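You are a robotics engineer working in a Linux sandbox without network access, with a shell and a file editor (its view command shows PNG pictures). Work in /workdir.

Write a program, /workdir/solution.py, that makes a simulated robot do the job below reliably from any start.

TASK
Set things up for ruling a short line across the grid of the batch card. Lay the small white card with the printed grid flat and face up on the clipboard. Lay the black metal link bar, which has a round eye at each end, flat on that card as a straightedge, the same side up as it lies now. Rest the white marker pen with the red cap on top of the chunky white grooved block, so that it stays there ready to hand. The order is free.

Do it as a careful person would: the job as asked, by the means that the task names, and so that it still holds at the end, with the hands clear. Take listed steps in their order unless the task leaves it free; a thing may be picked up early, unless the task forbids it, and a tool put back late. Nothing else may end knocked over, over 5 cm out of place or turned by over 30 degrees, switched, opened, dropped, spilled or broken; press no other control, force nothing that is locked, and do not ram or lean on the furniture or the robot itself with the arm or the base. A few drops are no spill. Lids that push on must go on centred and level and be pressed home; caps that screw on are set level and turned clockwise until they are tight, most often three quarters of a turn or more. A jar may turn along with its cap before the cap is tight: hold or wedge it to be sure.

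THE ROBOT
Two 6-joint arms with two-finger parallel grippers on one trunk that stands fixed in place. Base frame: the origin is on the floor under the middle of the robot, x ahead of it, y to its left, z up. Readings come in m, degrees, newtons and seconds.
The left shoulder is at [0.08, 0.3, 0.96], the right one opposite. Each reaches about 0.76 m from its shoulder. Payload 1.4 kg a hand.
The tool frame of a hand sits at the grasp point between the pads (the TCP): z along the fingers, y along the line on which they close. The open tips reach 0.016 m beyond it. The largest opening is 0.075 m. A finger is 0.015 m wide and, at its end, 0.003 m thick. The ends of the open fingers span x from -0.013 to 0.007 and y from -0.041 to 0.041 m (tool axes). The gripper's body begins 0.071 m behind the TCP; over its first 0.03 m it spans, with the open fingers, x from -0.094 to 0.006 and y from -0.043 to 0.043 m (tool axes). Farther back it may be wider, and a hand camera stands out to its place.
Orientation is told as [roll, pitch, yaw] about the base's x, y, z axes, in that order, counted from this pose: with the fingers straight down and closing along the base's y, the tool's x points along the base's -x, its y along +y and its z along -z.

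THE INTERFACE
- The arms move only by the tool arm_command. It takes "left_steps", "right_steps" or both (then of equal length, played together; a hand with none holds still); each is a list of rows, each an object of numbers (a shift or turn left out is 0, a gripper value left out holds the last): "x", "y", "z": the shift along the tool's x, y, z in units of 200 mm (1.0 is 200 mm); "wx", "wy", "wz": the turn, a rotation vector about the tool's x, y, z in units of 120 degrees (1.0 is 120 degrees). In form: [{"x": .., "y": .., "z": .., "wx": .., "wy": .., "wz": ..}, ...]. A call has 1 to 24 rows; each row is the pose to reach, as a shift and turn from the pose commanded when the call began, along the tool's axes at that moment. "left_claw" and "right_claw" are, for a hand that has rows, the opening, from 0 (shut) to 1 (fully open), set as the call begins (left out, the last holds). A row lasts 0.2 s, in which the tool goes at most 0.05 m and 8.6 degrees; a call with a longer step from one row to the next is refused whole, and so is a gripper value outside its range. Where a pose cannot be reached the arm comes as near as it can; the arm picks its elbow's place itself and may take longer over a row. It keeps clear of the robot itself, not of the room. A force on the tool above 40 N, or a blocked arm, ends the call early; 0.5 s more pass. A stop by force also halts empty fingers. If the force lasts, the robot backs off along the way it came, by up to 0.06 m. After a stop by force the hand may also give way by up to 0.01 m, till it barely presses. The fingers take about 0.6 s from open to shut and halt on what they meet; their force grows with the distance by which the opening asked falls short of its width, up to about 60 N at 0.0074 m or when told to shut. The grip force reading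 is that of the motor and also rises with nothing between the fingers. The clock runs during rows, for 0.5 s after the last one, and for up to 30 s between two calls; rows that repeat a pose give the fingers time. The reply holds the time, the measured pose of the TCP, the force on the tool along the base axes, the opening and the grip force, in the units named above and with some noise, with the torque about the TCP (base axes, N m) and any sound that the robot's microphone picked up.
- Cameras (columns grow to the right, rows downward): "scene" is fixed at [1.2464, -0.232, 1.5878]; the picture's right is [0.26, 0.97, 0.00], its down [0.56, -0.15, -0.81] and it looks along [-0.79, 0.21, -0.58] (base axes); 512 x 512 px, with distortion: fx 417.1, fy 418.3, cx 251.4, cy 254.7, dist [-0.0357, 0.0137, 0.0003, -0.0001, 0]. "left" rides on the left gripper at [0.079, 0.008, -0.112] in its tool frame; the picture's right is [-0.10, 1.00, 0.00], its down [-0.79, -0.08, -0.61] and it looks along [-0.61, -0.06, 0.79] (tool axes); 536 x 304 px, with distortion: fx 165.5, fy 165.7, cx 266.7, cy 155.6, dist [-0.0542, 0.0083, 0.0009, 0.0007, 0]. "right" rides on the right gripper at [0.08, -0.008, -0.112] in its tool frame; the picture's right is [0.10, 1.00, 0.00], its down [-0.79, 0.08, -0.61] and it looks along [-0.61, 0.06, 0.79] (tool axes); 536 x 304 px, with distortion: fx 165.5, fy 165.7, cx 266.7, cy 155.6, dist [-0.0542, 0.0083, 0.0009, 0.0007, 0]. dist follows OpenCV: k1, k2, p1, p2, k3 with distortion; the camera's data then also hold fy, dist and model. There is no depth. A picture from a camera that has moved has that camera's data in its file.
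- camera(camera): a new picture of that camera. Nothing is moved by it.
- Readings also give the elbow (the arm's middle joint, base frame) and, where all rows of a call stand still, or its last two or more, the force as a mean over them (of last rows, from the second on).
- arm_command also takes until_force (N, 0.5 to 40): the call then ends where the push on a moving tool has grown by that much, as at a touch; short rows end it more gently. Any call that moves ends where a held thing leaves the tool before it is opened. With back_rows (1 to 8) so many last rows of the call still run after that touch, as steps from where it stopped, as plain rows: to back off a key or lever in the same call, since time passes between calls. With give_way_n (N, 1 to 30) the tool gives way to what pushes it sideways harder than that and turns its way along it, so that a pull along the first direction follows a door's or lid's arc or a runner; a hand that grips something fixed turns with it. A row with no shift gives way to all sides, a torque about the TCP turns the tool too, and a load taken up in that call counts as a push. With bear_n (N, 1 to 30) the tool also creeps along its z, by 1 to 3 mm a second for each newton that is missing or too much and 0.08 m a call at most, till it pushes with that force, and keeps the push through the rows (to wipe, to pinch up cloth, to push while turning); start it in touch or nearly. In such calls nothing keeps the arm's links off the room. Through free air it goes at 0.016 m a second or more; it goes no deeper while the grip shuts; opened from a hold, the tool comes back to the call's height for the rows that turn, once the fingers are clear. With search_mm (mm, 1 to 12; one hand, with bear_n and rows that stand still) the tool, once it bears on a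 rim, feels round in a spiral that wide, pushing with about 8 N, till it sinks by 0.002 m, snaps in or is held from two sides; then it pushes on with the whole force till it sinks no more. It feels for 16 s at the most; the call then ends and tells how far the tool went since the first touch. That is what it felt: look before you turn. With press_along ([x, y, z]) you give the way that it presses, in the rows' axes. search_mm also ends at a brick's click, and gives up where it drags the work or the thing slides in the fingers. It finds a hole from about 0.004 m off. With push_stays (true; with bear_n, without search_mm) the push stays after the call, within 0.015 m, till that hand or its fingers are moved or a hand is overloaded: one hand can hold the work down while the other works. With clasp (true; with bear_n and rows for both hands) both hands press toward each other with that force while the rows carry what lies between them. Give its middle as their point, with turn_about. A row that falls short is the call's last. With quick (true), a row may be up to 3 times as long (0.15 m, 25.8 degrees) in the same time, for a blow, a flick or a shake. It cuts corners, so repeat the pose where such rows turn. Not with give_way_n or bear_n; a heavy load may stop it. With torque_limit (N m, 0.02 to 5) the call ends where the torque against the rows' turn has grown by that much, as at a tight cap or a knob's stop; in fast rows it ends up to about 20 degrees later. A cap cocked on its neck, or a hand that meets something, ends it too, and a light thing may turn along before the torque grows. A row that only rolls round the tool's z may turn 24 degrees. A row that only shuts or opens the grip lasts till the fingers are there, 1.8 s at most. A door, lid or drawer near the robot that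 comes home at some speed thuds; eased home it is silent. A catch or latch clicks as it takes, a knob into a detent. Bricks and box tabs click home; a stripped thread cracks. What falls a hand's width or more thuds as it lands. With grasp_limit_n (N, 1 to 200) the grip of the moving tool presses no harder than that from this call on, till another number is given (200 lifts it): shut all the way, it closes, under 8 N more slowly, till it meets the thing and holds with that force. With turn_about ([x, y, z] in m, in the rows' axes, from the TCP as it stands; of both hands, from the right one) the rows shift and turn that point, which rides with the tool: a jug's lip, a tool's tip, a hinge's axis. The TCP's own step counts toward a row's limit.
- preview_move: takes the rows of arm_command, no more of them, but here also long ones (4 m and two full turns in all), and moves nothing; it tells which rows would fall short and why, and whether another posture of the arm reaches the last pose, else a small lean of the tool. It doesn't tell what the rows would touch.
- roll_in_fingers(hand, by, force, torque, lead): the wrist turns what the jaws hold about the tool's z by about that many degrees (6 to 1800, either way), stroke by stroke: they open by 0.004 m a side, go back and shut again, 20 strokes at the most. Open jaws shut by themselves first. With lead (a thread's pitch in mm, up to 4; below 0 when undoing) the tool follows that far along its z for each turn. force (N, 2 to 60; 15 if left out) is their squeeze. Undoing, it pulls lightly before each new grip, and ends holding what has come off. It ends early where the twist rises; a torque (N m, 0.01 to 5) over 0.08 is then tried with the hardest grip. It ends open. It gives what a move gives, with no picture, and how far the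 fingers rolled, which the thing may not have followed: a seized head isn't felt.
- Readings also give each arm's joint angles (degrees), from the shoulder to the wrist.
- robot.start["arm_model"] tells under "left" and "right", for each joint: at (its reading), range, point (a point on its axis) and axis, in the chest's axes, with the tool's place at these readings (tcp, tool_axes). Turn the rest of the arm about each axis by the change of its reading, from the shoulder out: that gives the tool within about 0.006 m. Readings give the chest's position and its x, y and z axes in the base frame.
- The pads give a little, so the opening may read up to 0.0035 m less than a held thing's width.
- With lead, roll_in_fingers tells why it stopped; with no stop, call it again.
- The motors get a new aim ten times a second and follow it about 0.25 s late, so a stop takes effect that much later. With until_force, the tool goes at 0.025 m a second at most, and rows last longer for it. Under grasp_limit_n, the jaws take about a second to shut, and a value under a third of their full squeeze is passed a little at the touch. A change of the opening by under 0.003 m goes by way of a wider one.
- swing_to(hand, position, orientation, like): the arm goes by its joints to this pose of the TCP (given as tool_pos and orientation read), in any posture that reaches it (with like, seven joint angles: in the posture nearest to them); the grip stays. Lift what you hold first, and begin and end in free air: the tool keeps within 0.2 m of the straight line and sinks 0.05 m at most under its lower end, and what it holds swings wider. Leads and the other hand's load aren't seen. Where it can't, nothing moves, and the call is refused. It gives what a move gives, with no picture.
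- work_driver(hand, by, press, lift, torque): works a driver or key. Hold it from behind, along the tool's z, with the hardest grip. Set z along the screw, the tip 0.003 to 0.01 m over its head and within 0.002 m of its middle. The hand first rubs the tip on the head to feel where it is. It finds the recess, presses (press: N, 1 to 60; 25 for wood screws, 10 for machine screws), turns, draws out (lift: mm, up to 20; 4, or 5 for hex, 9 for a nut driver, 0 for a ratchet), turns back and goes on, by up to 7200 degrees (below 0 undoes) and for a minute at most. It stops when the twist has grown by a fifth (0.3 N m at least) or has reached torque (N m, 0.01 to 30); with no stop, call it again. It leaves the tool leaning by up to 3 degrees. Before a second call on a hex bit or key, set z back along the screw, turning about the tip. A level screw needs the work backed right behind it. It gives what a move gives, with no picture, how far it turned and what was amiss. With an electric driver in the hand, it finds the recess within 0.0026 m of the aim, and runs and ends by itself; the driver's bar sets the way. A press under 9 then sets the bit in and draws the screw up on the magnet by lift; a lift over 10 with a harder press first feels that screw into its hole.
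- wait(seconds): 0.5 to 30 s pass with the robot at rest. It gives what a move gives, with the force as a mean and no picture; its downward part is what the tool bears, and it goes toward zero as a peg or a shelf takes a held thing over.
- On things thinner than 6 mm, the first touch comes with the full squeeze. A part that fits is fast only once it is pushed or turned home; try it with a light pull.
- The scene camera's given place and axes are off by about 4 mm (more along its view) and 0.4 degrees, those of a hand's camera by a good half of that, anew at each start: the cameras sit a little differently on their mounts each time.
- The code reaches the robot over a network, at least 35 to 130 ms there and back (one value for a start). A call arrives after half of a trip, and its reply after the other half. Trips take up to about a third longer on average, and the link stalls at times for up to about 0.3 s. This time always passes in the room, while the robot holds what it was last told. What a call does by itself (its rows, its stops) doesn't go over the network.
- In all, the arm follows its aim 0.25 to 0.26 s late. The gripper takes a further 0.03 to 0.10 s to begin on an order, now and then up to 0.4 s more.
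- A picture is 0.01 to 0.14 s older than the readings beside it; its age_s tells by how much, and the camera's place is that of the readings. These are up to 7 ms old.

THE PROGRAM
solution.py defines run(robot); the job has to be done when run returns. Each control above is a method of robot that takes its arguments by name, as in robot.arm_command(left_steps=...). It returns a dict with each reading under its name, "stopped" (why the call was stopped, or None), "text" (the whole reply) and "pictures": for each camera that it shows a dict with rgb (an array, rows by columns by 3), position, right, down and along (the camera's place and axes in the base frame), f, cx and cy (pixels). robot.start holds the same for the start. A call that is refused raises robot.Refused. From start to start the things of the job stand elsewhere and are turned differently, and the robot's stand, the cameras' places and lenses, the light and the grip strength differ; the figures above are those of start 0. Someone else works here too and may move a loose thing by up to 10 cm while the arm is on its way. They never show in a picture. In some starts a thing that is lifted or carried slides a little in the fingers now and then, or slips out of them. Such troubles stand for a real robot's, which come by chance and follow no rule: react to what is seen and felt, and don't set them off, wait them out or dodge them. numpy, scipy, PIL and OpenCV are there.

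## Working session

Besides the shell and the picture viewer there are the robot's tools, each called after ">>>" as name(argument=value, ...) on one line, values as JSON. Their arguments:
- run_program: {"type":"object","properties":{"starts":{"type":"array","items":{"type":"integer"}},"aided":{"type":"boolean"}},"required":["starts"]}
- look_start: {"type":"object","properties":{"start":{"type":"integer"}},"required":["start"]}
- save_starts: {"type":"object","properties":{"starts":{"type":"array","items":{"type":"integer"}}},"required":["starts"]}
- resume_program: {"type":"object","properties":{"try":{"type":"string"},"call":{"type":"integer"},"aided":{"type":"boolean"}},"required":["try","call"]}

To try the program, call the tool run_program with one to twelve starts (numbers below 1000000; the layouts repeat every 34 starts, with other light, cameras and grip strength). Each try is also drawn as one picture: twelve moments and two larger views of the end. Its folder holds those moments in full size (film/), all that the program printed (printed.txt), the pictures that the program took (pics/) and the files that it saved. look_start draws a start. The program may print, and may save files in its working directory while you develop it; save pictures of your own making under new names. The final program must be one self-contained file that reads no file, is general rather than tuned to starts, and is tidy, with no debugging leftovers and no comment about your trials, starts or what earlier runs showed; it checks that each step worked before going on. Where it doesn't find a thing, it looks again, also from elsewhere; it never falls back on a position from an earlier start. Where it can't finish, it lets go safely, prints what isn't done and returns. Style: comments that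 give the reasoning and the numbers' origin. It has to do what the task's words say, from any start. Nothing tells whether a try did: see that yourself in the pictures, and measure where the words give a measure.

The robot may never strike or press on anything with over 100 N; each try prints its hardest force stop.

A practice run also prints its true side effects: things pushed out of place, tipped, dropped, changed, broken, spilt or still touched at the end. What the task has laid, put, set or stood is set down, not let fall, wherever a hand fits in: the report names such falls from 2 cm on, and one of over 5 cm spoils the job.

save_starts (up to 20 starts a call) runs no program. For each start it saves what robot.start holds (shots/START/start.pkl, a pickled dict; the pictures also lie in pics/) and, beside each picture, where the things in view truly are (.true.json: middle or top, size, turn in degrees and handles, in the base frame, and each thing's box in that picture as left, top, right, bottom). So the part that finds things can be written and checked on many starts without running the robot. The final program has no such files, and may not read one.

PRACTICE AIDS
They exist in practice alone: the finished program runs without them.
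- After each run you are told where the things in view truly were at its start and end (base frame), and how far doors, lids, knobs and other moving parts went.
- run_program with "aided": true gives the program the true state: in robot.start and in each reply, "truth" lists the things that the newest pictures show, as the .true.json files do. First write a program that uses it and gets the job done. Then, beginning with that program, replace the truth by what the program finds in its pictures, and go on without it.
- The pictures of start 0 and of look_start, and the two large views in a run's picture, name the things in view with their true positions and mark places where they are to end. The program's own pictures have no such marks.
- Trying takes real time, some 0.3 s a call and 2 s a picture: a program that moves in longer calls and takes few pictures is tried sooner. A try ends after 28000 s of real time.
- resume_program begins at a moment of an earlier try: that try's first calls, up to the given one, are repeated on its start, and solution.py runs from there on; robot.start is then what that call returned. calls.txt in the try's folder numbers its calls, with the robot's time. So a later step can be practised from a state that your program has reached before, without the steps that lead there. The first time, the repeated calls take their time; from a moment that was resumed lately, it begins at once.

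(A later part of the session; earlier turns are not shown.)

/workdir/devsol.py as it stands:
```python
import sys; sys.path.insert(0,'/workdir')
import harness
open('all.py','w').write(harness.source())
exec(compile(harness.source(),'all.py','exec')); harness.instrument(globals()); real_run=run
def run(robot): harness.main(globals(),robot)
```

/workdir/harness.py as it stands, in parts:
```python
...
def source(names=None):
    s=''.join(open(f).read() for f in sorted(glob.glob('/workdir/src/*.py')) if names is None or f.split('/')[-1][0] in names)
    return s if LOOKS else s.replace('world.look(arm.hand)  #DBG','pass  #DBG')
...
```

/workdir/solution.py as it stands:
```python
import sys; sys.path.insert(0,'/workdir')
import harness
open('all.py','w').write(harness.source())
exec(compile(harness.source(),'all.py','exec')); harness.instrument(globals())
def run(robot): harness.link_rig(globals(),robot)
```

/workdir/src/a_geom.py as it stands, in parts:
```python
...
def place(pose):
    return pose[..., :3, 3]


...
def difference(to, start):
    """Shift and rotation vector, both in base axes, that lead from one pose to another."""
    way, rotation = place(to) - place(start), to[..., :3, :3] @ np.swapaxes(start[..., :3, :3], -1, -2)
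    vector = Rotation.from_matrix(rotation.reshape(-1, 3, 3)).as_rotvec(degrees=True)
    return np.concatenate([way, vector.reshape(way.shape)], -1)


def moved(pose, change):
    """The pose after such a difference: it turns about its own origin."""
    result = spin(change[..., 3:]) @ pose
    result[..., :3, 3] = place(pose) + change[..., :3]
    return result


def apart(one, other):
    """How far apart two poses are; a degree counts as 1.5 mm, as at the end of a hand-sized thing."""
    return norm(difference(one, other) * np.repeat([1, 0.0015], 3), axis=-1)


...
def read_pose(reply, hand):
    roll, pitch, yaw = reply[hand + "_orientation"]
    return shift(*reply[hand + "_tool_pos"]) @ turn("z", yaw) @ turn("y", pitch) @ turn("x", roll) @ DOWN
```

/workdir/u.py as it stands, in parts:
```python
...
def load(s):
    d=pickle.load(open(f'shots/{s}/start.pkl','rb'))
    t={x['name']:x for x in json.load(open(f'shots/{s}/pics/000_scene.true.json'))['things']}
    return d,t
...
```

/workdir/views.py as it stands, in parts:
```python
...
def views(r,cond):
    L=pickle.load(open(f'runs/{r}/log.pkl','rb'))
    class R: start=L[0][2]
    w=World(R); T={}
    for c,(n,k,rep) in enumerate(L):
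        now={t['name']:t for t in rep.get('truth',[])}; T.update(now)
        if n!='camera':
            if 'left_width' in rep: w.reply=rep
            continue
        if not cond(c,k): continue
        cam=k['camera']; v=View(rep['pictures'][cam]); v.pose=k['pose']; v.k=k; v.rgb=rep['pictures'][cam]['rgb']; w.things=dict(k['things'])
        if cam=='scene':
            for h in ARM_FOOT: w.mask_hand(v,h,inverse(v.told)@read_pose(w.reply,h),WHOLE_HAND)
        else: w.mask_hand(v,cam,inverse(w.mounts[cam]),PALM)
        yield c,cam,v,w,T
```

```bash
cd /workdir && cat src/f_*.py
```

```text
# ------------------------------------------------------------------------------------------
# Looking round
# ------------------------------------------------------------------------------------------


class NotDone(Exception):
    """A part of the job cannot be finished."""


def corners(name, inset=0.0):
    x, y = np.subtract(HALF_SIZE[name], inset)
    return grid([-x, x], [-y, y], 0)


def hand_room(world, poses, width, but=()):
    """How clear the hand is of everything; the fingertips may touch the bench's top."""
    boxes = world.obstacles(but)
    return np.minimum(clearance(poses, finger_points(width), boxes[1:]),
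                      clearance(poses, HAND_BALLS[:, :3], boxes, HAND_BALLS[:, 3]))


def look_at(arm, point, roll=0.0, radius=0.075):
    """Take a picture from the pose that shows a circle round a point largest."""
    x, y, z, tilt = grid(np.arange(-0.24, 0.09, 0.02), np.arange(-0.16, 0.17, 0.02),
                         [1.0, 1.03, 1.06, 1.09], np.arange(5, 51, 5)).T
    poses = shift(point[0] + x, point[1] + y, z) @ pointing(heading_to(arm.hand, point), tilt, roll)
    poses = poses[arm.reach(poses) > STEADY_REACH]
    poses = poses[hand_room(arm.world, poses, FULL_OPENING) > 0.025]
    if len(poses):
        cameras = poses @ arm.world.mounts[arm.hand]
        seen = apply(inverse(cameras), point + np.array(arc(0, radius, 0)))
        across, down = (np.degrees(np.arctan2(seen[..., i], seen[..., 2])) for i in (0, 1))
        # The picture begins 42 degrees above its middle, and the fingers at the middle.
        outside = np.maximum(np.maximum(abs(across) - 48, abs(down + 19) - 20), 0).max(-1)
        rays = place(cameras) - point
        arm.travel(poses[np.argmax(np.log(rays[:, 2] / norm(rays, axis=1)**2) - outside / 10)], opening=FULL_OPENING)
    return arm.world.look(arm.hand)


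def find(arm, name, doubt=0.0):
    """Record a thing from a fresh, close picture, and return that. It is sought where it was
    last, then with the scene camera, then all along the arm's half of the bench."""
    world = arm.world
    spot = partial(world.spot, name=name, any_form=True, doubt=doubt)

    def look(pose, roll=0.0):
        if name in world.SLOTS:                  # the large things need a wider view
            return look_at(arm, place(pose) + (0, 0, 0.04), roll, 0.13)
        return look_at(arm, place(pose), roll)

    def close_views():
        if name in world.things:
            yield look(world.things[name])
        if spot(world.look("scene"), within=None):
            yield look(world.things[name])
        if name in world.things:
            yield from (look(world.things[name], roll) for roll in (90, -90))
        for view in other_views():
            if spot(view, within=None):
                yield from (look(world.things[name], roll) for roll in (0, 90, -90))
        # Glare can spoil every fit a little. What has not been handled cannot have left the bench.
        shortfall, pose = min(world.near_misses, key=lambda miss: miss[0], default=(1, None))
        if shortfall < 0.06 and name not in world.handled:
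            world.note(name, pose, trust=0.1)
            yield from (look(pose, roll) for roll in (0, 90, -90))

    def other_views():
        arm.travel(parked(arm))
        yield world.look("scene")
        for x, y in grid([0.1, 0.2], {"left": [-0.07, -0.22, -0.4], "right": [-0.73, -0.55, -0.4]}[arm.hand]):
            yield look(world.things["bench"] @ shift(x, y))

    world.near_misses.clear()
    for view in close_views():
        if spot(view):
            return view
    raise NotDone(f"the {name} cannot be found")


def confirm(world, view, name):
    """Check that a thing is still there, in this picture or else with the scene camera. The hand
    often hides it, so it counts as moved away only if it shows very clearly elsewhere."""
    return world.spot(view, name, 0.03) or world.spot(world.look("scene"), name, doubt=DOUBT)


def bench_fit(view):
    """The robot stands square to the bench, with the corner somewhere ahead of its left arm."""
    return view.search(SHAPES["bench"], lambda x, y, yaw: lying(x, y, BENCH_TOP, yaw),
                       (0.35, 0.2, 0), (0.7, 0.62, 0), view.clear)


def survey(left, right):
    """Find the bench and what lies on it. The scene camera stands anywhere in the room, so an
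    arm may be in its way: it looks again once the arms are parked, and then the hands look."""
    world = left.world
    views = [world.look("scene")]
    for arm in (left, right):                    # the hands begin below the bench's top
        arm.move(shift(z=0.1) @ arm.pose, parked(arm))
    views.append(world.look("scene"))
    score, bench = max(map(bench_fit, views), key=lambda fit: fit[0])
    if score < GOOD_FIT["bench"]:
        score, bench = max((bench_fit(world.look(hand)) for hand in ARM_FOOT), key=lambda fit: fit[0])
    if score < GOOD_FIT["bench"]:
        raise NotDone("the bench cannot be found")
    world.note("bench", bench)
    for name in ("block", "clipboard"):
        if not any(world.spot(view, name) for view in views):
            find(left, name)
    view = world.look("scene")
    for name in ("card", "link", "marker"):
        world.spot(view, name)


def calibrate(arm):
    """Pictures with the wrist rolled both ways tell the joints' offsets apart."""
    point = place(arm.world.things["bench"] @ shift(0.07, {"left": -0.2, "right": -0.62}[arm.hand]))
    for roll in (0, 80, -80):
        look_at(arm, point, roll)
    arm.calibrated = True


def bring_over(arm, name, landing, support=None):
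    """Carry the held thing to 3 cm above landing(), and follow its support if that has been moved."""
    world = arm.world
    for _ in range(3):
        aim = landing()
        stop = arm.raised(aim, 0.03)
        if support == "card":                    # up to 4 cm to one side, or the load would hide the heading
            aside = np.linspace(0, 0.04, 5)
            stops = np.array([arm.raised(shift(*-by * world.things["card"][:3, 1]) @ aim, 0.03) for by in aside])
            stop = stops[np.argmax(np.minimum(hand_room(world, stops, arm.width, [name]), 0.015) + aside / 20)]
        arrived = arm.travel(stop, [name])
        if not arm.holding:
            break
        view = world.look(arm.hand)
        if support:
            confirm(world, view, support)
        if arrived and apart(landing(), aim) < 0.025:
            break
    return arm.holding


def note_fall(arm, name, grip):
    """A thing that has slipped out is first sought right under the hand."""
    pose = arm.pose @ inverse(grip)
    arm.world.note(name, arm.world.resting(name, *grid(*place(pose)[:2], yaw_of(pose)).T)[0], trust=0)


def parked(arm):
    """In front of its shoulder, short of the bench, where the other arm never comes."""
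    return shift(0.3, ARM_FOOT[arm.hand][1] * 1.1, 1.01) @ pointing(0, 15)


# ------------------------------------------------------------------------------------------
# The card. It is wider than the fingers open and too thin to pinch off the bench, so it is
# slid out over the front edge with a fingertip and taken by the part that overhangs.
# ------------------------------------------------------------------------------------------

CARD_FACE = grid(np.linspace(-1, 1, 64), np.linspace(-1, 1, 39), 0) * (*HALF_SIZE["card"], 0)    # 2 mm apart
CARD_THICKNESS = 0.0015
TIP = (0.003, 0.0, 0.016)            # the middle of the shut fingertips, in tool axes
PINCH_OPENING = 0.055                # keeps the lower finger above the rim's lower edge
STAND_OFF = 0.04                     # from the pinch, to clear the overhang on the way down
# The (swerve from the arm's heading, tilt, roll) in which a fingertip can draw a thing along.
# From 45 degrees of tilt on it rides on its smooth back edge instead of its pad, unless the
# hand is rolled sideways. Pressing adds up to 6 degrees.
PRESSES = np.vstack([grid(range(-40, 41, 20), range(15, 36, 5), 0),
                     grid(range(-40, 41, 20), range(20, 56, 5), [-85, 85])])


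def with_tip_at(point, orientation):
    return shift(*np.moveaxis(point, -1, 0)) @ orientation @ shift(*np.negative(TIP))


def plan_press(arm, way, support_edge):
    """The pose in which the shut fingers best press on the card to draw it by this shift."""
    world, card = arm.world, arm.world.things["card"]
    x, y, index = grid(np.linspace(-0.05, 0.05, 11), np.linspace(-0.025, 0.025, 7), range(len(PRESSES))).T
    swerve, tilt, roll = PRESSES[index.astype(int)].T
    spots = place(card @ shift(x, y, CARD_THICKNESS))
    poses = with_tip_at(spots, pointing(heading_to(arm.hand, place(card)) + swerve, tilt, roll))
    stroke = np.stack([poses, shift(*way) @ poses])
    # The finger creeps ahead on the card by about a third of the way, so it starts at the back.
    on_card = HALF_SIZE["card"] - abs(world.local("card", [spots, spots + (*way / 3, 0)])[..., :2])
    merit = (np.minimum(spots[:, 0] + min(1.4 * way[0], 0) - support_edge, 0.045)
             + np.minimum(on_card.min((0, 2)), 0.025) / 2
             + 5 * np.minimum(arm.reach(stroke).min(0), STEADY_REACH)
             + 3 * np.minimum(hand_room(world, stroke, 0).min(0), 0.012)
             - (tilt + abs(swerve) + abs(roll)) / 1e4)
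    print("press", swerve[merit.argmax()], tilt[merit.argmax()], roll[merit.argmax()], merit.max().round(3))  #DBG
    return poses[merit.argmax()]


def slide_card(arm, way_to_go, support_edge):
    """Press on the card and draw it along, watching it. way_to_go(world) gives the shift still
    needed. The finger stays 2 cm behind x = support_edge, or the card would tip over that edge."""
    world = arm.world
    card, way = world.things["card"], way_to_go(world)
    press = plan_press(arm, way, support_edge)
    arm.travel(arm.raised(press, 0.03), opening=0.002)
    seen = world.spot(world.look(arm.hand), "card")
    drift = difference(world.things["card"], card)
    if not seen or norm(drift[:2]) > 0.015:
        return
    arm.touch_down(shift(*drift[:2]) @ press)
    for _ in range(7):
        way, tip = way_to_go(world), apply(arm.pose, [TIP])
        way *= min(1, 0.045 / (norm(way) + 1e-9))
        if (norm(way) < 0.003 or tip[0, 0] + way[0] < support_edge + 0.02
                or (HALF_SIZE["card"] - abs(world.local("card", tip)[0, :2])).min() < 0.005):
            break
        arm.follow([shift(*way) @ arm.command], 0.008)
        if not world.spot(world.look(arm.hand), "card", 0.06):
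            break
    arm.ease_off()
    arm.move(arm.raised(arm.pose, 0.04), step=0.015)


def way_to_overhang(world):
    """The shift that leaves the card sticking out between the red tag and the fixture: by 22 mm
    when it lies along the edge, which keeps its middle 16 mm inside, and by up to 28 mm otherwise."""
    card = inverse(world.things["bench"]) @ world.things["card"]
    x, y, _ = place(card)
    extent = x - apply(card, corners("card"))[:, 0].min()
    return np.array([max(extent - 0.028, 0.016) - x, np.clip(y, -0.76, -0.7) - y])


def card_goal(world, yaw):
    """Where the card should lie when turned so: on the clipboard's near side, for a lead crosses
    its far side, and as far left as the clip allows, for the left arm has to reach it."""
    board = world.things["clipboard"]
    board = lying(*place(board)[:2], PAPER_TOP, wrap(yaw_of(board), 180))
    extent = apply(turn("z", yaw - yaw_of(board)), corners("card")).max(-2)
    x = np.maximum(extent[..., 0] - 0.106, -0.055)
    return board @ lying(x, 0.095 - extent[..., 1], 0, yaw - yaw_of(board))


def letting_go(tip, heading, roll):
    """The hand stood up steeply and 3 cm open, with the lower fingertip just above this point."""
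    orientation = pointing(heading, 42, roll)
    return with_tip_at(tip + (0, 0, 0.004), orientation) @ shift(y=0.015 * np.sign(orientation[..., 2, 1]))


def plan_pinch(arm):
    """The pinch and the turn in the air that best line the card up with the left arm, which can
    lay the link only roughly pointing away from its shoulder. Returns pose, heading, roll, turn."""
    world = arm.world
    card = world.things["card"]
    face = apply(card, CARD_FACE)
    middle = np.average(face, 0, np.maximum(-world.local("bench", face)[:, 0], 0))       # of the overhang
    front = middle[0] - world.local("bench", [middle])[0, 0]
    rim = face[abs(face[:, 1] - middle[1]) < 0.002, 0].min()
    spot = np.array([min(front - 0.003, rim + 0.024), middle[1], BENCH_TOP])
    heading, tilt, roll, turned = grid(range(-35, 36, 5), range(62, 83, 4), [-90, 90], range(-60, 141, 5)).T
    pinches = with_tip_at(spot + (0, 0, 0.005), pointing(heading, tilt, roll))
    goals = card_goal(world, yaw_of(card) + turned)
    tips = place(goals @ inverse(card) @ shift(*spot))
    skew = wrap(yaw_of(goals) - heading_to("left", place(card_goal(world, -30.0))), 180)
    cost = (skew / 12)**2 + (heading / 18)**2 + ((82 - tilt) / 15)**2
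    for poses, width in ((pinches, PINCH_OPENING), (shift(-STAND_OFF) @ pinches, PINCH_OPENING),
                         (with_tip_at(tips + (0, 0, 0.04), pointing(heading + turned, 64, roll)), 0),
                         (shift(z=0.01) @ letting_go(tips, heading + turned, roll), 0)):
        cost += lack(arm.reach(poses), 0.01, 0.003) + lack(hand_room(world, poses, width), 0.015, 0.004)
    best = cost.argmin()
    print("pinch", heading[best], tilt[best], roll[best], turned[best], round(cost[best], 1), "goal", place(goals[best]) * 1000, yaw_of(goals[best]).round())  #DBG
    return pinches[best], heading[best], roll[best], turned[best]


def pinch_card(arm, pinch, level):
    """Take the overhang, one finger above and one below. Returns the tool's pose in the card's
    frame, in which it has the level orientation, or None if the fingers have missed."""
    world = arm.world
    before = shift(-STAND_OFF) @ pinch
    arm.grip(0, grasp_limit_n=200)
    empty = arm.width                            # the card adds little more than a millimetre to this
    arm.travel(shift(z=0.06) @ before, opening=PINCH_OPENING)
    world.look(arm.hand)
    arm.move(before)
    world.look(arm.hand)
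    arm.settle(before, 0.004)
    if not arm.nudge(pinch) or difference(arm.command, arm.reading)[0] > 0.005:
        arm.move(shift(-0.008) @ arm.pose)       # the lower finger has met the bench's rim
    world.look(arm.hand)  #DBG
    grip = inverse(world.things["card"]) @ with_tip_at(np.append(apply(arm.pose, [TIP])[0, :2], BENCH_TOP), level)
    if not arm.take(apply(inverse(grip), corners("card")), (empty + 0.0005, empty + 0.008), 200):
        arm.grip(PINCH_OPENING)
        arm.move(before, shift(z=0.06) @ before, step=0.015)
        return None
    # In over the bench at once, so that the card cannot fall to the floor.
    arm.move(shift(0.01, 0, 0.04) @ pinch, shift(0.05, 0, 0.065) @ pinch, step=0.015)
    return grip


def carry_card(arm):
    """Take the card from the bench's edge to the clipboard."""
    world = arm.world
    pinch, heading, roll, turned = plan_pinch(arm)
    grip = pinch_card(arm, pinch, pointing(heading, 90, roll))
    if not arm.holding:
        return
    heading, yaw = heading + turned, yaw_of(world.things["card"]) + turned
    length, ahead = world.loads[arm.hand][:, 2].max() - TIP[2], turn("z", heading)[:3, 0]

    def landing():
        """The far edge lands first, with the card as flat as the hand's body allows."""
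        slopes = np.arange(18.0, 36, 2)
        rise = np.outer(1 - np.cos(np.radians(slopes)), ahead) + np.outer(np.sin(np.radians(slopes)), (0, 0, 1))
        tips = apply(card_goal(world, yaw) @ grip, [TIP]) + length * rise
        poses = with_tip_at(tips, pointing(heading, 90 - slopes, roll))
        return poses[np.argmax(np.minimum(hand_room(world, poses, 0), 0.018) + np.minimum(arm.reach(poses), 0.005))]

    if bring_over(arm, "card", landing, "clipboard"):
        arm.nudge(landing())
        arm.settle(landing(), 0.003)
    if not arm.holding:
        return note_fall(arm, "card", grip)
    world.look(arm.hand)  #DBG
    # The near edge rides down on the lower finger, which is then stood up steeply and drawn
    # away: on a shallow slope the pad's friction would take the card along.
    world.note("card", card_goal(world, yaw))
    steep = letting_go(apply(world.things["card"] @ grip, [TIP])[0], heading, roll)
    arm.grip(0.012)
    arm.nudge(steep, step=0.006, opening=0.03)
    world.look(arm.hand)  #DBG
    arm.nudge(shift(*-0.04 * ahead[:2], 0.008) @ steep)
    world.look(arm.hand)  #DBG
    arm.move(arm.raised(arm.pose, 0.05))


def way_to_goal(world):
    return place(card_goal(world, yaw_of(world.things["card"])) - world.things["card"])[:2]


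def card_on_clipboard(world):
    """Whether the card lies on it by 15 mm at least, and whether wholly and clear of the clip, and so flat."""
    face = world.local("clipboard", apply(world.things["card"], CARD_FACE))
    past_rim = (abs(face[:, :2]) - HALF_SIZE["clipboard"]).max(1)
    return past_rim.min() < -0.015, past_rim.max() < 0 and clearance(np.eye(4), face, [(np.eye(4), *CLIP)]) > 0


def lay_card(arm):
    """Each round looks where the card is and does the next thing, which also mends any mishap."""
    world, corrections = arm.world, 0
    for _ in range(14):
        confirm(world, find(arm, "card"), "clipboard")
        partly, wholly = card_on_clipboard(world)
        # Near its goal it is handiest for the left arm, but that is not worth more than two tries.
        if wholly and (corrections > 1 or (abs(way_to_goal(world)) < (0.02, 0.025)).all()):
            return
        if partly:
            slide_card(arm, way_to_goal, place(world.things["clipboard"])[0] - HALF_SIZE["clipboard"][0])
            corrections += 1
        elif way_to_overhang(world)[0] < -0.005 or abs(way_to_overhang(world)[1]) > 0.02:
            slide_card(arm, way_to_overhang, place(world.things["bench"])[0])
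        else:
            carry_card(arm)
    raise NotDone("it cannot be got to lie flat there")
```

```bash
cd /workdir && cat src/h_*.py
```

```text
def choose_move(arm, name, detours):
    """The (cost, places, grip, width) for the next move: straight to where the thing belongs, or by
    way of a handier place on the bench. Each detour made before promises less from another."""
    (cost, grip, width), places = plan_move(arm, name, final_places), final_places
    if cost > CHEAP_ENOUGH * 6**detours:
        nearer = plan_move(arm, name, handy_places)
        if nearer[0] < cost - 3:
            (cost, grip, width), places = nearer, handy_places
    print("pick", arm.world.forms[name], round(cost, 1), places.__name__, place(grip) * 1000, np.degrees(np.arcsin(grip[2, 1])).round(), np.degrees(np.arctan2(-grip[2, 0], -grip[2, 2])).round())  #DBG
    return cost, places, grip, width


def still_there(arm, name, insist):
    """Look at the thing from just above it. False if it has been moved meanwhile."""
    world, thing = arm.world, arm.world.things[name]
    # Glare can hide the thing from just this angle; if it keeps turning up here, the fingers will tell.
    seen = any(world.spot(world.look(camera), name) for camera in (arm.hand, "scene"))
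    change = apart(world.things[name], thing)
    if change < 0.008:                           # that is noise, and the mean of two looks has less
        world.things[name] = moved(thing, difference(world.things[name], thing) / 2)
    return (seen or insist) and change < 0.018


def drag(arm, name, press, stroke, insist):
    world, thing = arm.world, arm.world.things[name]
    arm.travel(arm.raised(press, 0.035), opening=0.002)
    if not still_there(arm, name, insist):
        return
    press = shift(*place(world.things[name] @ inverse(thing) @ press - press)) @ press
    arm.settle(arm.raised(press, 0.02))
    if arm.touch_down(press, 0.01) < 0.01:       # else the hand stands on something higher
        world.look(arm.hand)  #DBG
        arm.follow([stroke @ arm.command], 0.008)
        world.note(name, stroke @ thing, trust=0)
    arm.ease_off()
    arm.move(arm.raised(arm.pose, 0.04), step=0.015)


def pick_up(arm, name, grip, width, insist):
    """Grip the thing and lift it. False if it has to be sought anew."""
    world = arm.world

    def opened(by):
        """The pose that keeps the lower finger of a leaning hand on the bench."""
        return shift(z=abs(grip[2, 1]) * by / 2) @ world.things[name] @ grip

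    play = max((0.036, 0.028, 0.022, 0.018), key=lambda by: min(hand_room(world, opened(by), width + by, [name]), 0.01))
    hover = arm.raised(opened(play), 0.04)
    arm.travel(hover, opening=width + play)
    if not still_there(arm, name, insist):
        return False
    world.handled.add(name)
    world.trust[name] = 0
    arm.settle(arm.raised(opened(play), 0.025))
    deepest = 0.04 if world.lies_low(name) else 0               # beside a thing that lies higher there may be no floor
    if arm.touch_down(opened(play), deepest) > 0.01:             # a finger stands on something
        arm.move(hover)
        return False
    world.look(arm.hand)  #DBG
    if abs(grip[2, 1]) > 0.2:
        arm.grip(width + 0.006)
        arm.touch_down(opened(0.006), deepest)
    if world.forms[name] in TIPPING:             # the fingertips must not end up under it
        arm.settle(shift(z=0.009) @ arm.pose, 0.003)
    # Some ten times the weight, and more where that has a lever to turn the thing in the fingers.
    force = 12 + 400 * abs(apply(grip, [(0, 0, 0.007)])[0, 0])
    if not arm.take(apply(inverse(grip), body(name)), (0.009, width + 0.009), force):
        arm.grip(arm.width + 0.012)
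    arm.move(hover, step=0.012)
    return arm.holding


def set_down(arm, name, grip, places):
    """Carry the thing to the best of the places, lower it till it rests, and let go.
    False if it slips out before."""
    world, width = arm.world, arm.width

    def landing():
        """Should its support have been moved out of reach, the thing goes back on the bench."""
        goals, costs = rated_places(arm, name, places, grip, width)
        if costs.min(initial=1e9) > HOPELESS:
            return world.things[name] @ grip
        return goals[costs.argmin()] @ grip

    if bring_over(arm, name, landing, SUPPORT[name] if places is final_places else None):
        goal = landing()
        arm.move(arm.raised(goal, 0.03), step=0.015)
        arm.settle(arm.raised(goal, 0.015))
        if arm.holding:
            arm.touch_down(goal)
            arm.ease_off()
            world.look(arm.hand)  #DBG
            world.note(name, goal @ inverse(grip))
    laid = arm.holding
    if not laid:
        note_fall(arm, name, grip)
    arm.grip(width + 0.013)
    # The lower finger of a leaning hand lies under the thing's flank, so the hand leaves along
    # its fingers, and level where the thing has to tip over after them.
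    side = arm.pose[:3, 1]
    way = (0, 0, 1) - side * side[2]
    if laid and world.forms[name] in TIPPING and places is final_places:
        way *= (2, 2, 0.3)
    away = shift(*0.025 * way) @ arm.pose
    arm.nudge(arm.raised(away, 0), arm.raised(away, 0.025))
    return laid


def in_place(world, name):
    if name == "link":                           # both eyes rest on the card
        eyes = world.local("card", apply(world.things["link"], [(-0.0485, 0, 0), (0.043, 0, 0)]))
        return (abs(eyes[:, :2]) < HALF_SIZE["card"]).all() and world.forms["link"] == "link"
    ends = world.local("block", apply(world.things["marker"], [(-0.04, 0, 0), (0.04, 0, 0)]))
    return (abs(ends[:, :2]) < HALF_SIZE["block"]).all() and ends[0, 2] > 0.03


def lay_rod(arm, name):
    """As with the card, each round begins with a look at where the thing really is. One that has
    slipped is set down anew even if it has fallen into its place."""
    world, laid, detours = arm.world, True, 0
    find(arm, SUPPORT[name], DOUBT)              # what lies on it may hide it; that is no sign that it has moved
    for rounds in range(14):
        view = find(arm, name)
        if laid and in_place(world, name):
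            if not confirm(world, view, SUPPORT[name]):
                find(arm, SUPPORT[name], DOUBT)
            if in_place(world, name):
                return
        for other in HEIGHT.keys() - world.handled - {name}:     # it may have been put in the way
            world.spot(view, other, doubt=DOUBT)
        cost, places, grip, width = choose_move(arm, name, detours)
        easier = cost > CHEAP_ENOUGH and world.lies_low(name) and plan_drag(arm, name)
        if easier:
            drag(arm, name, *easier, insist=rounds > 1)
        elif cost > HOPELESS:
            raise NotDone("it lies where the hand cannot get at it")
        elif pick_up(arm, name, grip, width, insist=rounds > 1):
            laid = set_down(arm, name, grip, places)
            detours = detours + 1 if laid and places is handy_places else 0
    raise NotDone("it cannot be got to stay there")


# ------------------------------------------------------------------------------------------
# The whole job
# ------------------------------------------------------------------------------------------


def withdraw(arm):
    """Set down whatever is still held, right where it is, and clear the bench."""
    if arm.holding:
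        for _ in range(5):
            if arm.touch_down(arm.pose) > -0.02:
                break
        arm.grip(arm.width + 0.02)
    if apart(arm.pose, parked(arm)) > 0.04:
        arm.travel(parked(arm))


def effort(arm, name):
    """The easier of link and marker goes first, and so makes room for the other. The link has
    a head start, since it is carried over the marker's place."""
    if name not in arm.world.things:
        return HOPELESS
    return plan_move(arm, name, final_places)[0] - 4 * (name == "link")


def attempt(arm, name):
    """Do one part of the job. Returns what keeps it from being done, or None."""
    try:
        if not arm.calibrated:
            calibrate(arm)
        if name == "card":
            lay_card(arm)
        else:
            lay_rod(arm, name)
    except (NotDone, arm.world.robot.Refused) as trouble:
        withdraw(arm)
        return trouble


def run(robot):
    world = World(robot)
    left, right = Arm(world, "left"), Arm(world, "right")
    try:
        survey(left, right)
    except (NotDone, robot.Refused) as trouble:
        print(f"Nothing is done: {trouble}.")
        return
    troubles = {"card": attempt(right, "card")}
    withdraw(right)
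    if troubles["card"]:
        rods, troubles["link"] = ["marker"], "the card is not in its place"
    else:
        rods = sorted(("link", "marker"), key=partial(effort, left))
    for name in rods + rods[:-1]:                # the first is checked once more at the end
        troubles[name] = attempt(left, name)
    withdraw(left)
    if not troubles["card"] and not all(card_on_clipboard(world)):
        troubles["card"] = "it has been pushed onto the clip or over the rim"
    for name, trouble in troubles.items():
        print(f"NOT DONE: the {name} is not on the {SUPPORT[name]}: {trouble}." if trouble else
              f"The {name} is on the {SUPPORT[name]}.")
```

```bash
cd /workdir && cat harness.py && cat ed.py fin.sh sm.sh cz.py && ls runs | tail -30
```

```text
import sys,pickle,glob,traceback,numpy as np
np.set_printoptions(precision=1,suppress=True,linewidth=220)
LOOKS=False
def source(names=None):
    s=''.join(open(f).read() for f in sorted(glob.glob('/workdir/src/*.py')) if names is None or f.split('/')[-1][0] in names)
    return s if LOOKS else s.replace('world.look(arm.hand)  #DBG','pass  #DBG')
N={'clipboard':'clipboard','block':'white nest block','card':'index card','link':'link arm','marker':'marker pen'}
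class Rec:
    def __init__(s,robot): s.r=robot; s.log=[('start',{},robot.start)]; s.Refused=robot.Refused; s.start=robot.start; s.T={}; s.upd(robot.start)
    def upd(s,r):
        s.now={t['name']:t for t in r.get('truth',[])}; s.T.update(s.now)
    def __getattr__(s,n):
        def f(**k):
            r=getattr(s.r,n)(**k); s.log.append((n,k,r)); s.upd(r); return r
        return f
    def tr(s,n):
        t=s.now.get(N[n]); return f"{n}={t['centre']} y{t['yaw']} t{t['tilt']}" if t else n+'=?'
    def save(s): pickle.dump(s.log,open('log.pkl','wb'))
def instrument(G):
    A=G['Arm']; play=A.play
    def p2(s,c,opening=None,**k):
        r=play(s,c,opening,**k); rep=s.world.reply; lead=G['difference'](s.command,s.reading)
        who='/'.join(f.name for f in traceback.extract_stack()[-5:-1] if f.name not in('p3','follow','run','<module>','main'))
        print(f"  [{len(s.world.robot.log)-1}] {rep['time_s']:.0f}s {who} n{len(c)}",G['place'](s.pose)*1000,'lead',lead[:3]*1000,f"{np.linalg.norm(lead[3:]):.1f}",'F',np.round(rep[s.hand+'_ft_force']).astype(int),'w',round(s.width*1000,1),rep[s.hand+'_finger_force'],rep['stopped'] or '',*[l for l in rep['text'].split('\n') if not l.startswith(('left_','right_','chest','time','left joints','right joints','truth'))])
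        return r
    A.play=p2
    W=G['World']; look=W.look
    def l2(s,cam):
        v=look(s,cam); v.entry=s.robot.log[-1][1]; s.robot.log[-1][1].update(pose=v.pose,things=dict(s.things),fit=v.fit,width=s.reply.get(cam+'_width'),finds=[])
        print(f"  [{len(s.robot.log)-1}] look {cam} fit {v.fit:.2f}",s.state[s.SLOTS[cam]][-6:]*([1000]*3+[1]*3)); return v
    W.look=l2
    spot=W.spot
    def s2(s,v,name,*a,**k):
        ok=spot(s,v,name,*a,**k); sc,p,form=s.last_score; t=s.robot.now.get(N[name]); P=G['place'](p)
        v.entry["finds"].append((form,sc,p))
        print(f"      spot {form} {'ok' if ok else 'NO'} {sc:.2f}",P*1000,f"{G['yaw_of'](p):.0f}",*(('err',(P[:2]-t['centre'][:2])*1000,f"{G['wrap'](G['yaw_of'](p)-t.get('yaw',0)):.0f} tilt {t.get('tilt')} z {t['centre'][2]}") if t else ()))
        return ok
    W.spot=s2
    def l3(s,cam):
        old=dict(s.robot.T); v=l2(s,cam)
        for n,m in N.items():
            t=s.robot.now.get(m); o=s.__dict__.setdefault('_t',{}).get(m,old.get(m))
            if t: s._t[m]=t
            if t and o and (np.abs(np.subtract(t['centre'],o['centre'])).max()>.0015 or t.get('yaw')!=o.get('yaw') or t.get('tilt')!=o.get('tilt')): print('      TRUE',s.robot.tr(n))
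        return v
    W.look=l3
def main(G,robot):
    out=sys.stdout; sys.stdout=open('out.txt','w',1); r=Rec(robot)
    try: G['real_run'](r)
    except Exception: traceback.print_exc(file=sys.stdout); print(traceback.format_exc()[-120:],file=out)
    finally: r.save()
def restore(G,robot,run,call):
    """world and arms as they were after that call of a run (through the logs of resumed runs too)"""
    import os
    class R:
        def camera(s,camera): return s.r
        def wait(s,seconds): return s.last
    f=f'/workdir/v/st_{run}_{call}.pkl'
    if not os.path.exists(f):
        L=pickle.load(open(f'/workdir/runs/{run}/log.pkl','rb')); rb=R(); rb.last=rb.start=L[0][2]; w=G['World'](rb); cmd={h:G['read_pose'](rb.start,h) for h in('left','right')}
        for n,k,rep in L[:call+1]:
            if n=='arm_command':
                rb.last=w.reply=rep; h='left' if 'left_steps' in k else 'right'; r=k[h+'_steps'][-1]
                cmd[h]=G['read_pose'](rep,h) if rep['stopped'] else cmd[h]@G['moved'](np.eye(4),np.array([r[a] for a in("x","y","z","wx","wy","wz")])*np.repeat([.2,120],3))
            if n=='camera' and 'block' in k['things']:
                if not w.things:
                    for m in('bench','clipboard','block'): w.note(m,k['things'][m])
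                rb.r=rep; w.look(k['camera'])
                for m in('card','link','marker'):
                    if m in k['things']: w.things[m]=k['things'][m]
                for m,sc,p in k['finds']:
                    if sc>.7 and m in('card','link','marker'): w.things[m]=p
        del w.robot; pickle.dump((w.__dict__,cmd),open(f,'wb'))
    d,cmd=pickle.load(open(f,'rb')); w=G['World'].__new__(G['World']); w.forms={n:n for n in N}; w.handled=set(); w.__dict__.update(d); w.trust={n:.15 for n in w.things}; w.robot=robot
    arms={h:G['Arm'](w,h) for h in cmd}
    for h in cmd: arms[h].command=cmd[h]
    return w,arms
def resumed(G,robot,run,call,f):
    w,arms=restore(G,None,run,call); instrument(G)
    def go(r): w.robot=r; f(w,arms['left'],arms['right'])
    G['real_run']=go; main(G,robot)
def butterfingers(G,plan):
    """test rig: plan = {name: (share of the carry, roll)}; the fingers open there, once"""
    A=G['Arm']; play=A.play; plan=dict(plan)
    def p3(s,c,opening=None,**k):
        f=sys._getframe(1)
        while f and f.f_code.co_name!='bring_over': f=f.f_back
        if f and s.holding and f.f_locals['name'] in plan:
            share,roll=plan.pop(f.f_locals['name']); play(s,c[:max(1,int(len(c)*share))],opening,**k)
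            if roll:
                ax=s.command[:3,0]*(1,1,0); ax/=np.linalg.norm(ax); play(s,[G['moved'](s.command,np.r_[0,0,.02,ax*roll]*t) for t in np.linspace(0,1,9)[1:]])
            s.world.loads[s.hand]=G['NO_LOAD']; play(s,[s.command]*3,.05); play(s,[s.command]*3,0); print('      TEST DROP'); return False
        return play(s,c,opening,**k)
    A.play=p3

def drops(G,plan):
    """test rig: plan = {name: [share, ...]}; the fingers open at that share of successive long carries"""
    A=G['Arm']; play=A.play
    def p3(s,c,opening=None,**k):
        f=sys._getframe(1)
        while f and f.f_code.co_name!='bring_over': f=f.f_back
        if f and s.holding and plan.get(f.f_locals['name']) and len(c)>9 and ',' not in s.world.forms[f.f_locals['name']]:
            n=max(1,int(len(c)*plan[f.f_locals['name']].pop(0))); play(s,c[:n],opening,**k)
            s.world.loads[s.hand]=G['NO_LOAD']; play(s,c[n:n+2],s.width+.006); play(s,[s.command]*2,0); print('      TEST DROP'); return False
        return play(s,c,opening,**k)
    A.play=p3

def link_rig(G,robot,count=6):
    """test rig: the fingers open once on each carry of the link; after each recovery it is put back on the bench"""
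    g=np.random.default_rng(int(abs(robot.start['pictures']['scene']['f'])*1000)); A=G['Arm']; play=A.play; plan=[]
    def p3(s,c,opening=None,**k):
        f=sys._getframe(1)
        while f and f.f_code.co_name!='bring_over': f=f.f_back
        if f and s.holding and plan and f.f_locals['support']=='card' and len(c)>9:
            P=G['place'](np.array(c)); d=np.cumsum(np.linalg.norm(np.diff(P,axis=0),axis=1)); n=max(1,int(np.searchsorted(d,plan.pop()*d[-1])))
            play(s,c[:n],opening,**k); s.world.loads[s.hand]=G['NO_LOAD']; play(s,c[n:n+2],s.width+.008); print('      TEST DROP'); return False
        return play(s,c,opening,**k)
    A.play=p3
    def go(r):
        w=G['World'](r); left,right=A(w,'left'),A(w,'right'); G['survey'](left,right); G['attempt'](right,'card'); G['withdraw'](right)
        if G['effort'](left,'link')>G['effort'](left,'marker'): G['attempt'](left,'marker')
        for i in range(count):
            plan.append(g.uniform(.1,.8)); print('CYCLE',i,round(plan[0],2)); t=G['attempt'](left,'link'); print('RESULT',t,r.tr('link'),r.tr('card'))
            if t or i==count-1: break
            c,grip,width=G['plan_move'](left,'link',G['handy_places'])
            if G['pick_up'](left,'link',grip,width,True): G['set_down'](left,'link',grip,G['handy_places'])
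            plan.clear()
    G['real_run']=go; main(G,robot)
import glob
def rep(key,old,new,cnt=1):
    f=glob.glob(f'/workdir/src/{key}_*.py')[0]; s=open(f).read(); assert old in s,(key,old[:60]); open(f,'w').write(s.replace(old,new) if cnt==0 else s.replace(old,new,cnt))
def between(key,a,b,new):
    f=glob.glob(f'/workdir/src/{key}_*.py')[0]; s=open(f).read(); i=s.index(a); j=s.index(b,i) if b else len(s); open(f,'w').write(s[:i]+new+s[j:])
#!/bin/bash
# fin.sh NNN : one line per start
for d in runs/$1_*; do echo "$(basename $d): $(grep -E '^(pick |The |NOT|Noth|Trace|press|pinch)|TEST DROP|left the tool|exp/drag n|rod/drag n|stopped' $d/out.txt | sed -E 's/.*TEST DROP.*/DROP/; s/.*left the tool.*/SLIP/; s/^ *\[([0-9]+)\].*stopped.*/STOP\1/; s/^ *\[([0-9]+)\].*drag n.*/drag\1/; s/^press.*/p/; s/^pinch.*/P/; s/^pick //; s/link, bush //; s/ (f|h)(inal|andy)_places.*/\1/; s/\.[0-9]//; s/The (.).* is on the.*/\1+/; s/^marker /m/; s/^link /l/' | tr '\n' ' ' | cut -c1-330)"; done
#!/bin/bash
# sm.sh rundir from to [pattern]: compact log
awk -v a=${2:-0} -v b=${3:-9999} '{ if (match($0,/^  \[[0-9]+\]/)) n=substr($0,4,RLENGTH-4)+0; if (n>=a && n<=b) print (match($0,/^  \[/)?"":n" ") $0 }' runs/$1/out.txt | grep -E "${4:-.}" | sed -E 's/ +/ /g; s/\[ /[/g; s/ \]/]/g; s/([0-9])\.[0-9]?([] ])/\1\2/g; s/lay_(rod|card)\///; s/(fit [0-9.]+) .*/\1/; s/ tilt 0 z [0-9.]+//' | cut -c1-220
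import glob,pickle,sys,numpy as np
rows=[]
for d in sorted(sum([glob.glob(f'runs/{n}_*') for n in sys.argv[1:]],[])):
    try: L=pickle.load(open(d+'/log.pkl','rb'))
    except Exception: continue
    T={}
    for n,k,r in L:
        for t in r.get('truth',[]): T[t['name']]=t
    if 'index card' not in T: continue
    c,b,l=T['index card'],T['clipboard'],T['link arm']
    a=np.radians(b['yaw']); v=np.subtract(c['centre'],b['centre'])[:2]
    rows.append((c['centre'][2],d[5:],c['tilt'],l['centre'][2],l['tilt'],np.round(v*1000),b['yaw'],c['yaw'],b['centre'][2],b.get('tilt')))
for r in sorted(rows): print(*r)
047_start1013
047_start1014
047_start1015
047_start245
048_start1016
048_start1017
048_start1018
048_start1019
048_start1020
048_start1021
048_start1022
048_start1023
048_start1024
048_start1025
048_start1026
048_start1027
049_start1028
049_start1029
049_start1030
049_start1031
049_start1032
049_start1033
050_start1034
050_start1035
050_start1036
050_start1038
050_start1040
050_start1044
050_start1052
050_start1057
```

```bash
cd /workdir && cat > ins.py <<'EOF'
import glob,pickle,sys,numpy as np,harness
G={}; exec(harness.source(),G); globals().update({k:v for k,v in G.items() if not k.startswith('__')})
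for d in sorted(sum([glob.glob(f'runs/{n}_*') for n in sys.argv[1:]],[])):
    try: L=pickle.load(open(d+'/log.pkl','rb'))
    except Exception: continue
    cmd=read_pose(L[0][2],'left'); out=[]; prev=L[0][2]; bench=None; cur=[]
    for i,(n,k,rep) in enumerate(L):
        if n=='camera' and 'bench' in k.get('things',{}): bench=k['things']['bench']
        if n=='arm_command' and 'left_steps' in k:
            rows=np.array([[r[a] for a in("x","y","z","wx","wy","wz")] for r in k['left_steps']])*np.repeat([.2,120],3)
            P=cmd@moved(np.eye(4),rows); cmd=read_pose(rep,'left') if rep['stopped'] else P[-1]
            if prev['left_finger_force']>8 and prev['left_width']>.009:
                cur+=list((place(P)[:,0]-place(bench)[0])*1000)
            elif cur: out.append((round(cur[0]),round(min(cur)),round(cur[-1]),len(cur))); cur=[]
            prev=rep
    print(d[5:],out)
EOF
python ins.py 047 048
```

```text
047_start1005 [(76, 72, 101, 53), (189, 76, 114, 46)]
047_start1012 [(149, 113, 123, 25), (117, 89, 92, 41), (137, 136, 141, 15)]
047_start1013 [(36, 34, 102, 45), (150, 87, 90, 35)]
047_start1014 [(65, 65, 99, 46), (209, 109, 130, 39)]
047_start1015 [(180, 180, 185, 9), (183, 71, 101, 47), (64, 63, 130, 38)]
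047_start245 [(86, 86, 138, 38), (209, 70, 76, 48), (87, 71, 74, 34)]
048_start1016 [(79, 28, 70, 39), (77, 77, 104, 46), (153, 99, 117, 35)]
048_start1017 [(58, 58, 59, 9), (54, 54, 54, 9), (47, 45, 109, 46), (112, 112, 140, 36)]
048_start1018 [(91, 91, 93, 9), (90, 83, 106, 47), (110, 99, 107, 35)]
048_start1019 [(26, 22, 120, 43), (141, 68, 97, 46)]
048_start1020 [(148, 82, 115, 54), (159, 127, 144, 37)]
048_start1021 [(156, 68, 103, 50), (58, 55, 136, 29), (134, 134, 134, 1), (133, 133, 136, 7)]
048_start1022 [(213, 95, 102, 46), (104, 89, 96, 35)]
048_start1023 [(171, 53, 78, 47), (30, 18, 81, 38), (83, 83, 83, 4)]
048_start1024 [(107, 86, 111, 46), (63, 63, 109, 37)]
048_start1025 [(167, 60, 95, 64), (140, 140, 145, 8)]
048_start1026 [(195, 195, 195, 4), (195, 105, 111, 49), (110, 110, 129, 37)]
048_start1027 [(213, 195, 195, 9), (195, 72, 80, 43), (126, 87, 116, 36)]
```

```bash
cd /workdir && python - <<'EOF'
from ed import *
rep('h','''    if change < 0.008:                           # that is noise, and the mean of two looks has less
        world.things[name] = moved(thing, difference(world.things[name], thing) / 2)
    return (seen or insist) and change < 0.018
''','''    # A small change is noise, and the mean of two looks has less. So is a larger one that keeps coming.
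    if change < 0.008 or insist and 0.018 < change < 0.035:
        world.things[name] = moved(thing, difference(world.things[name], thing) / 2)
    return (seen or insist) and apart(world.things[name], thing) < 0.018
''')
EOF
cp devsol.py solution.py
```

```text
(no output)
```

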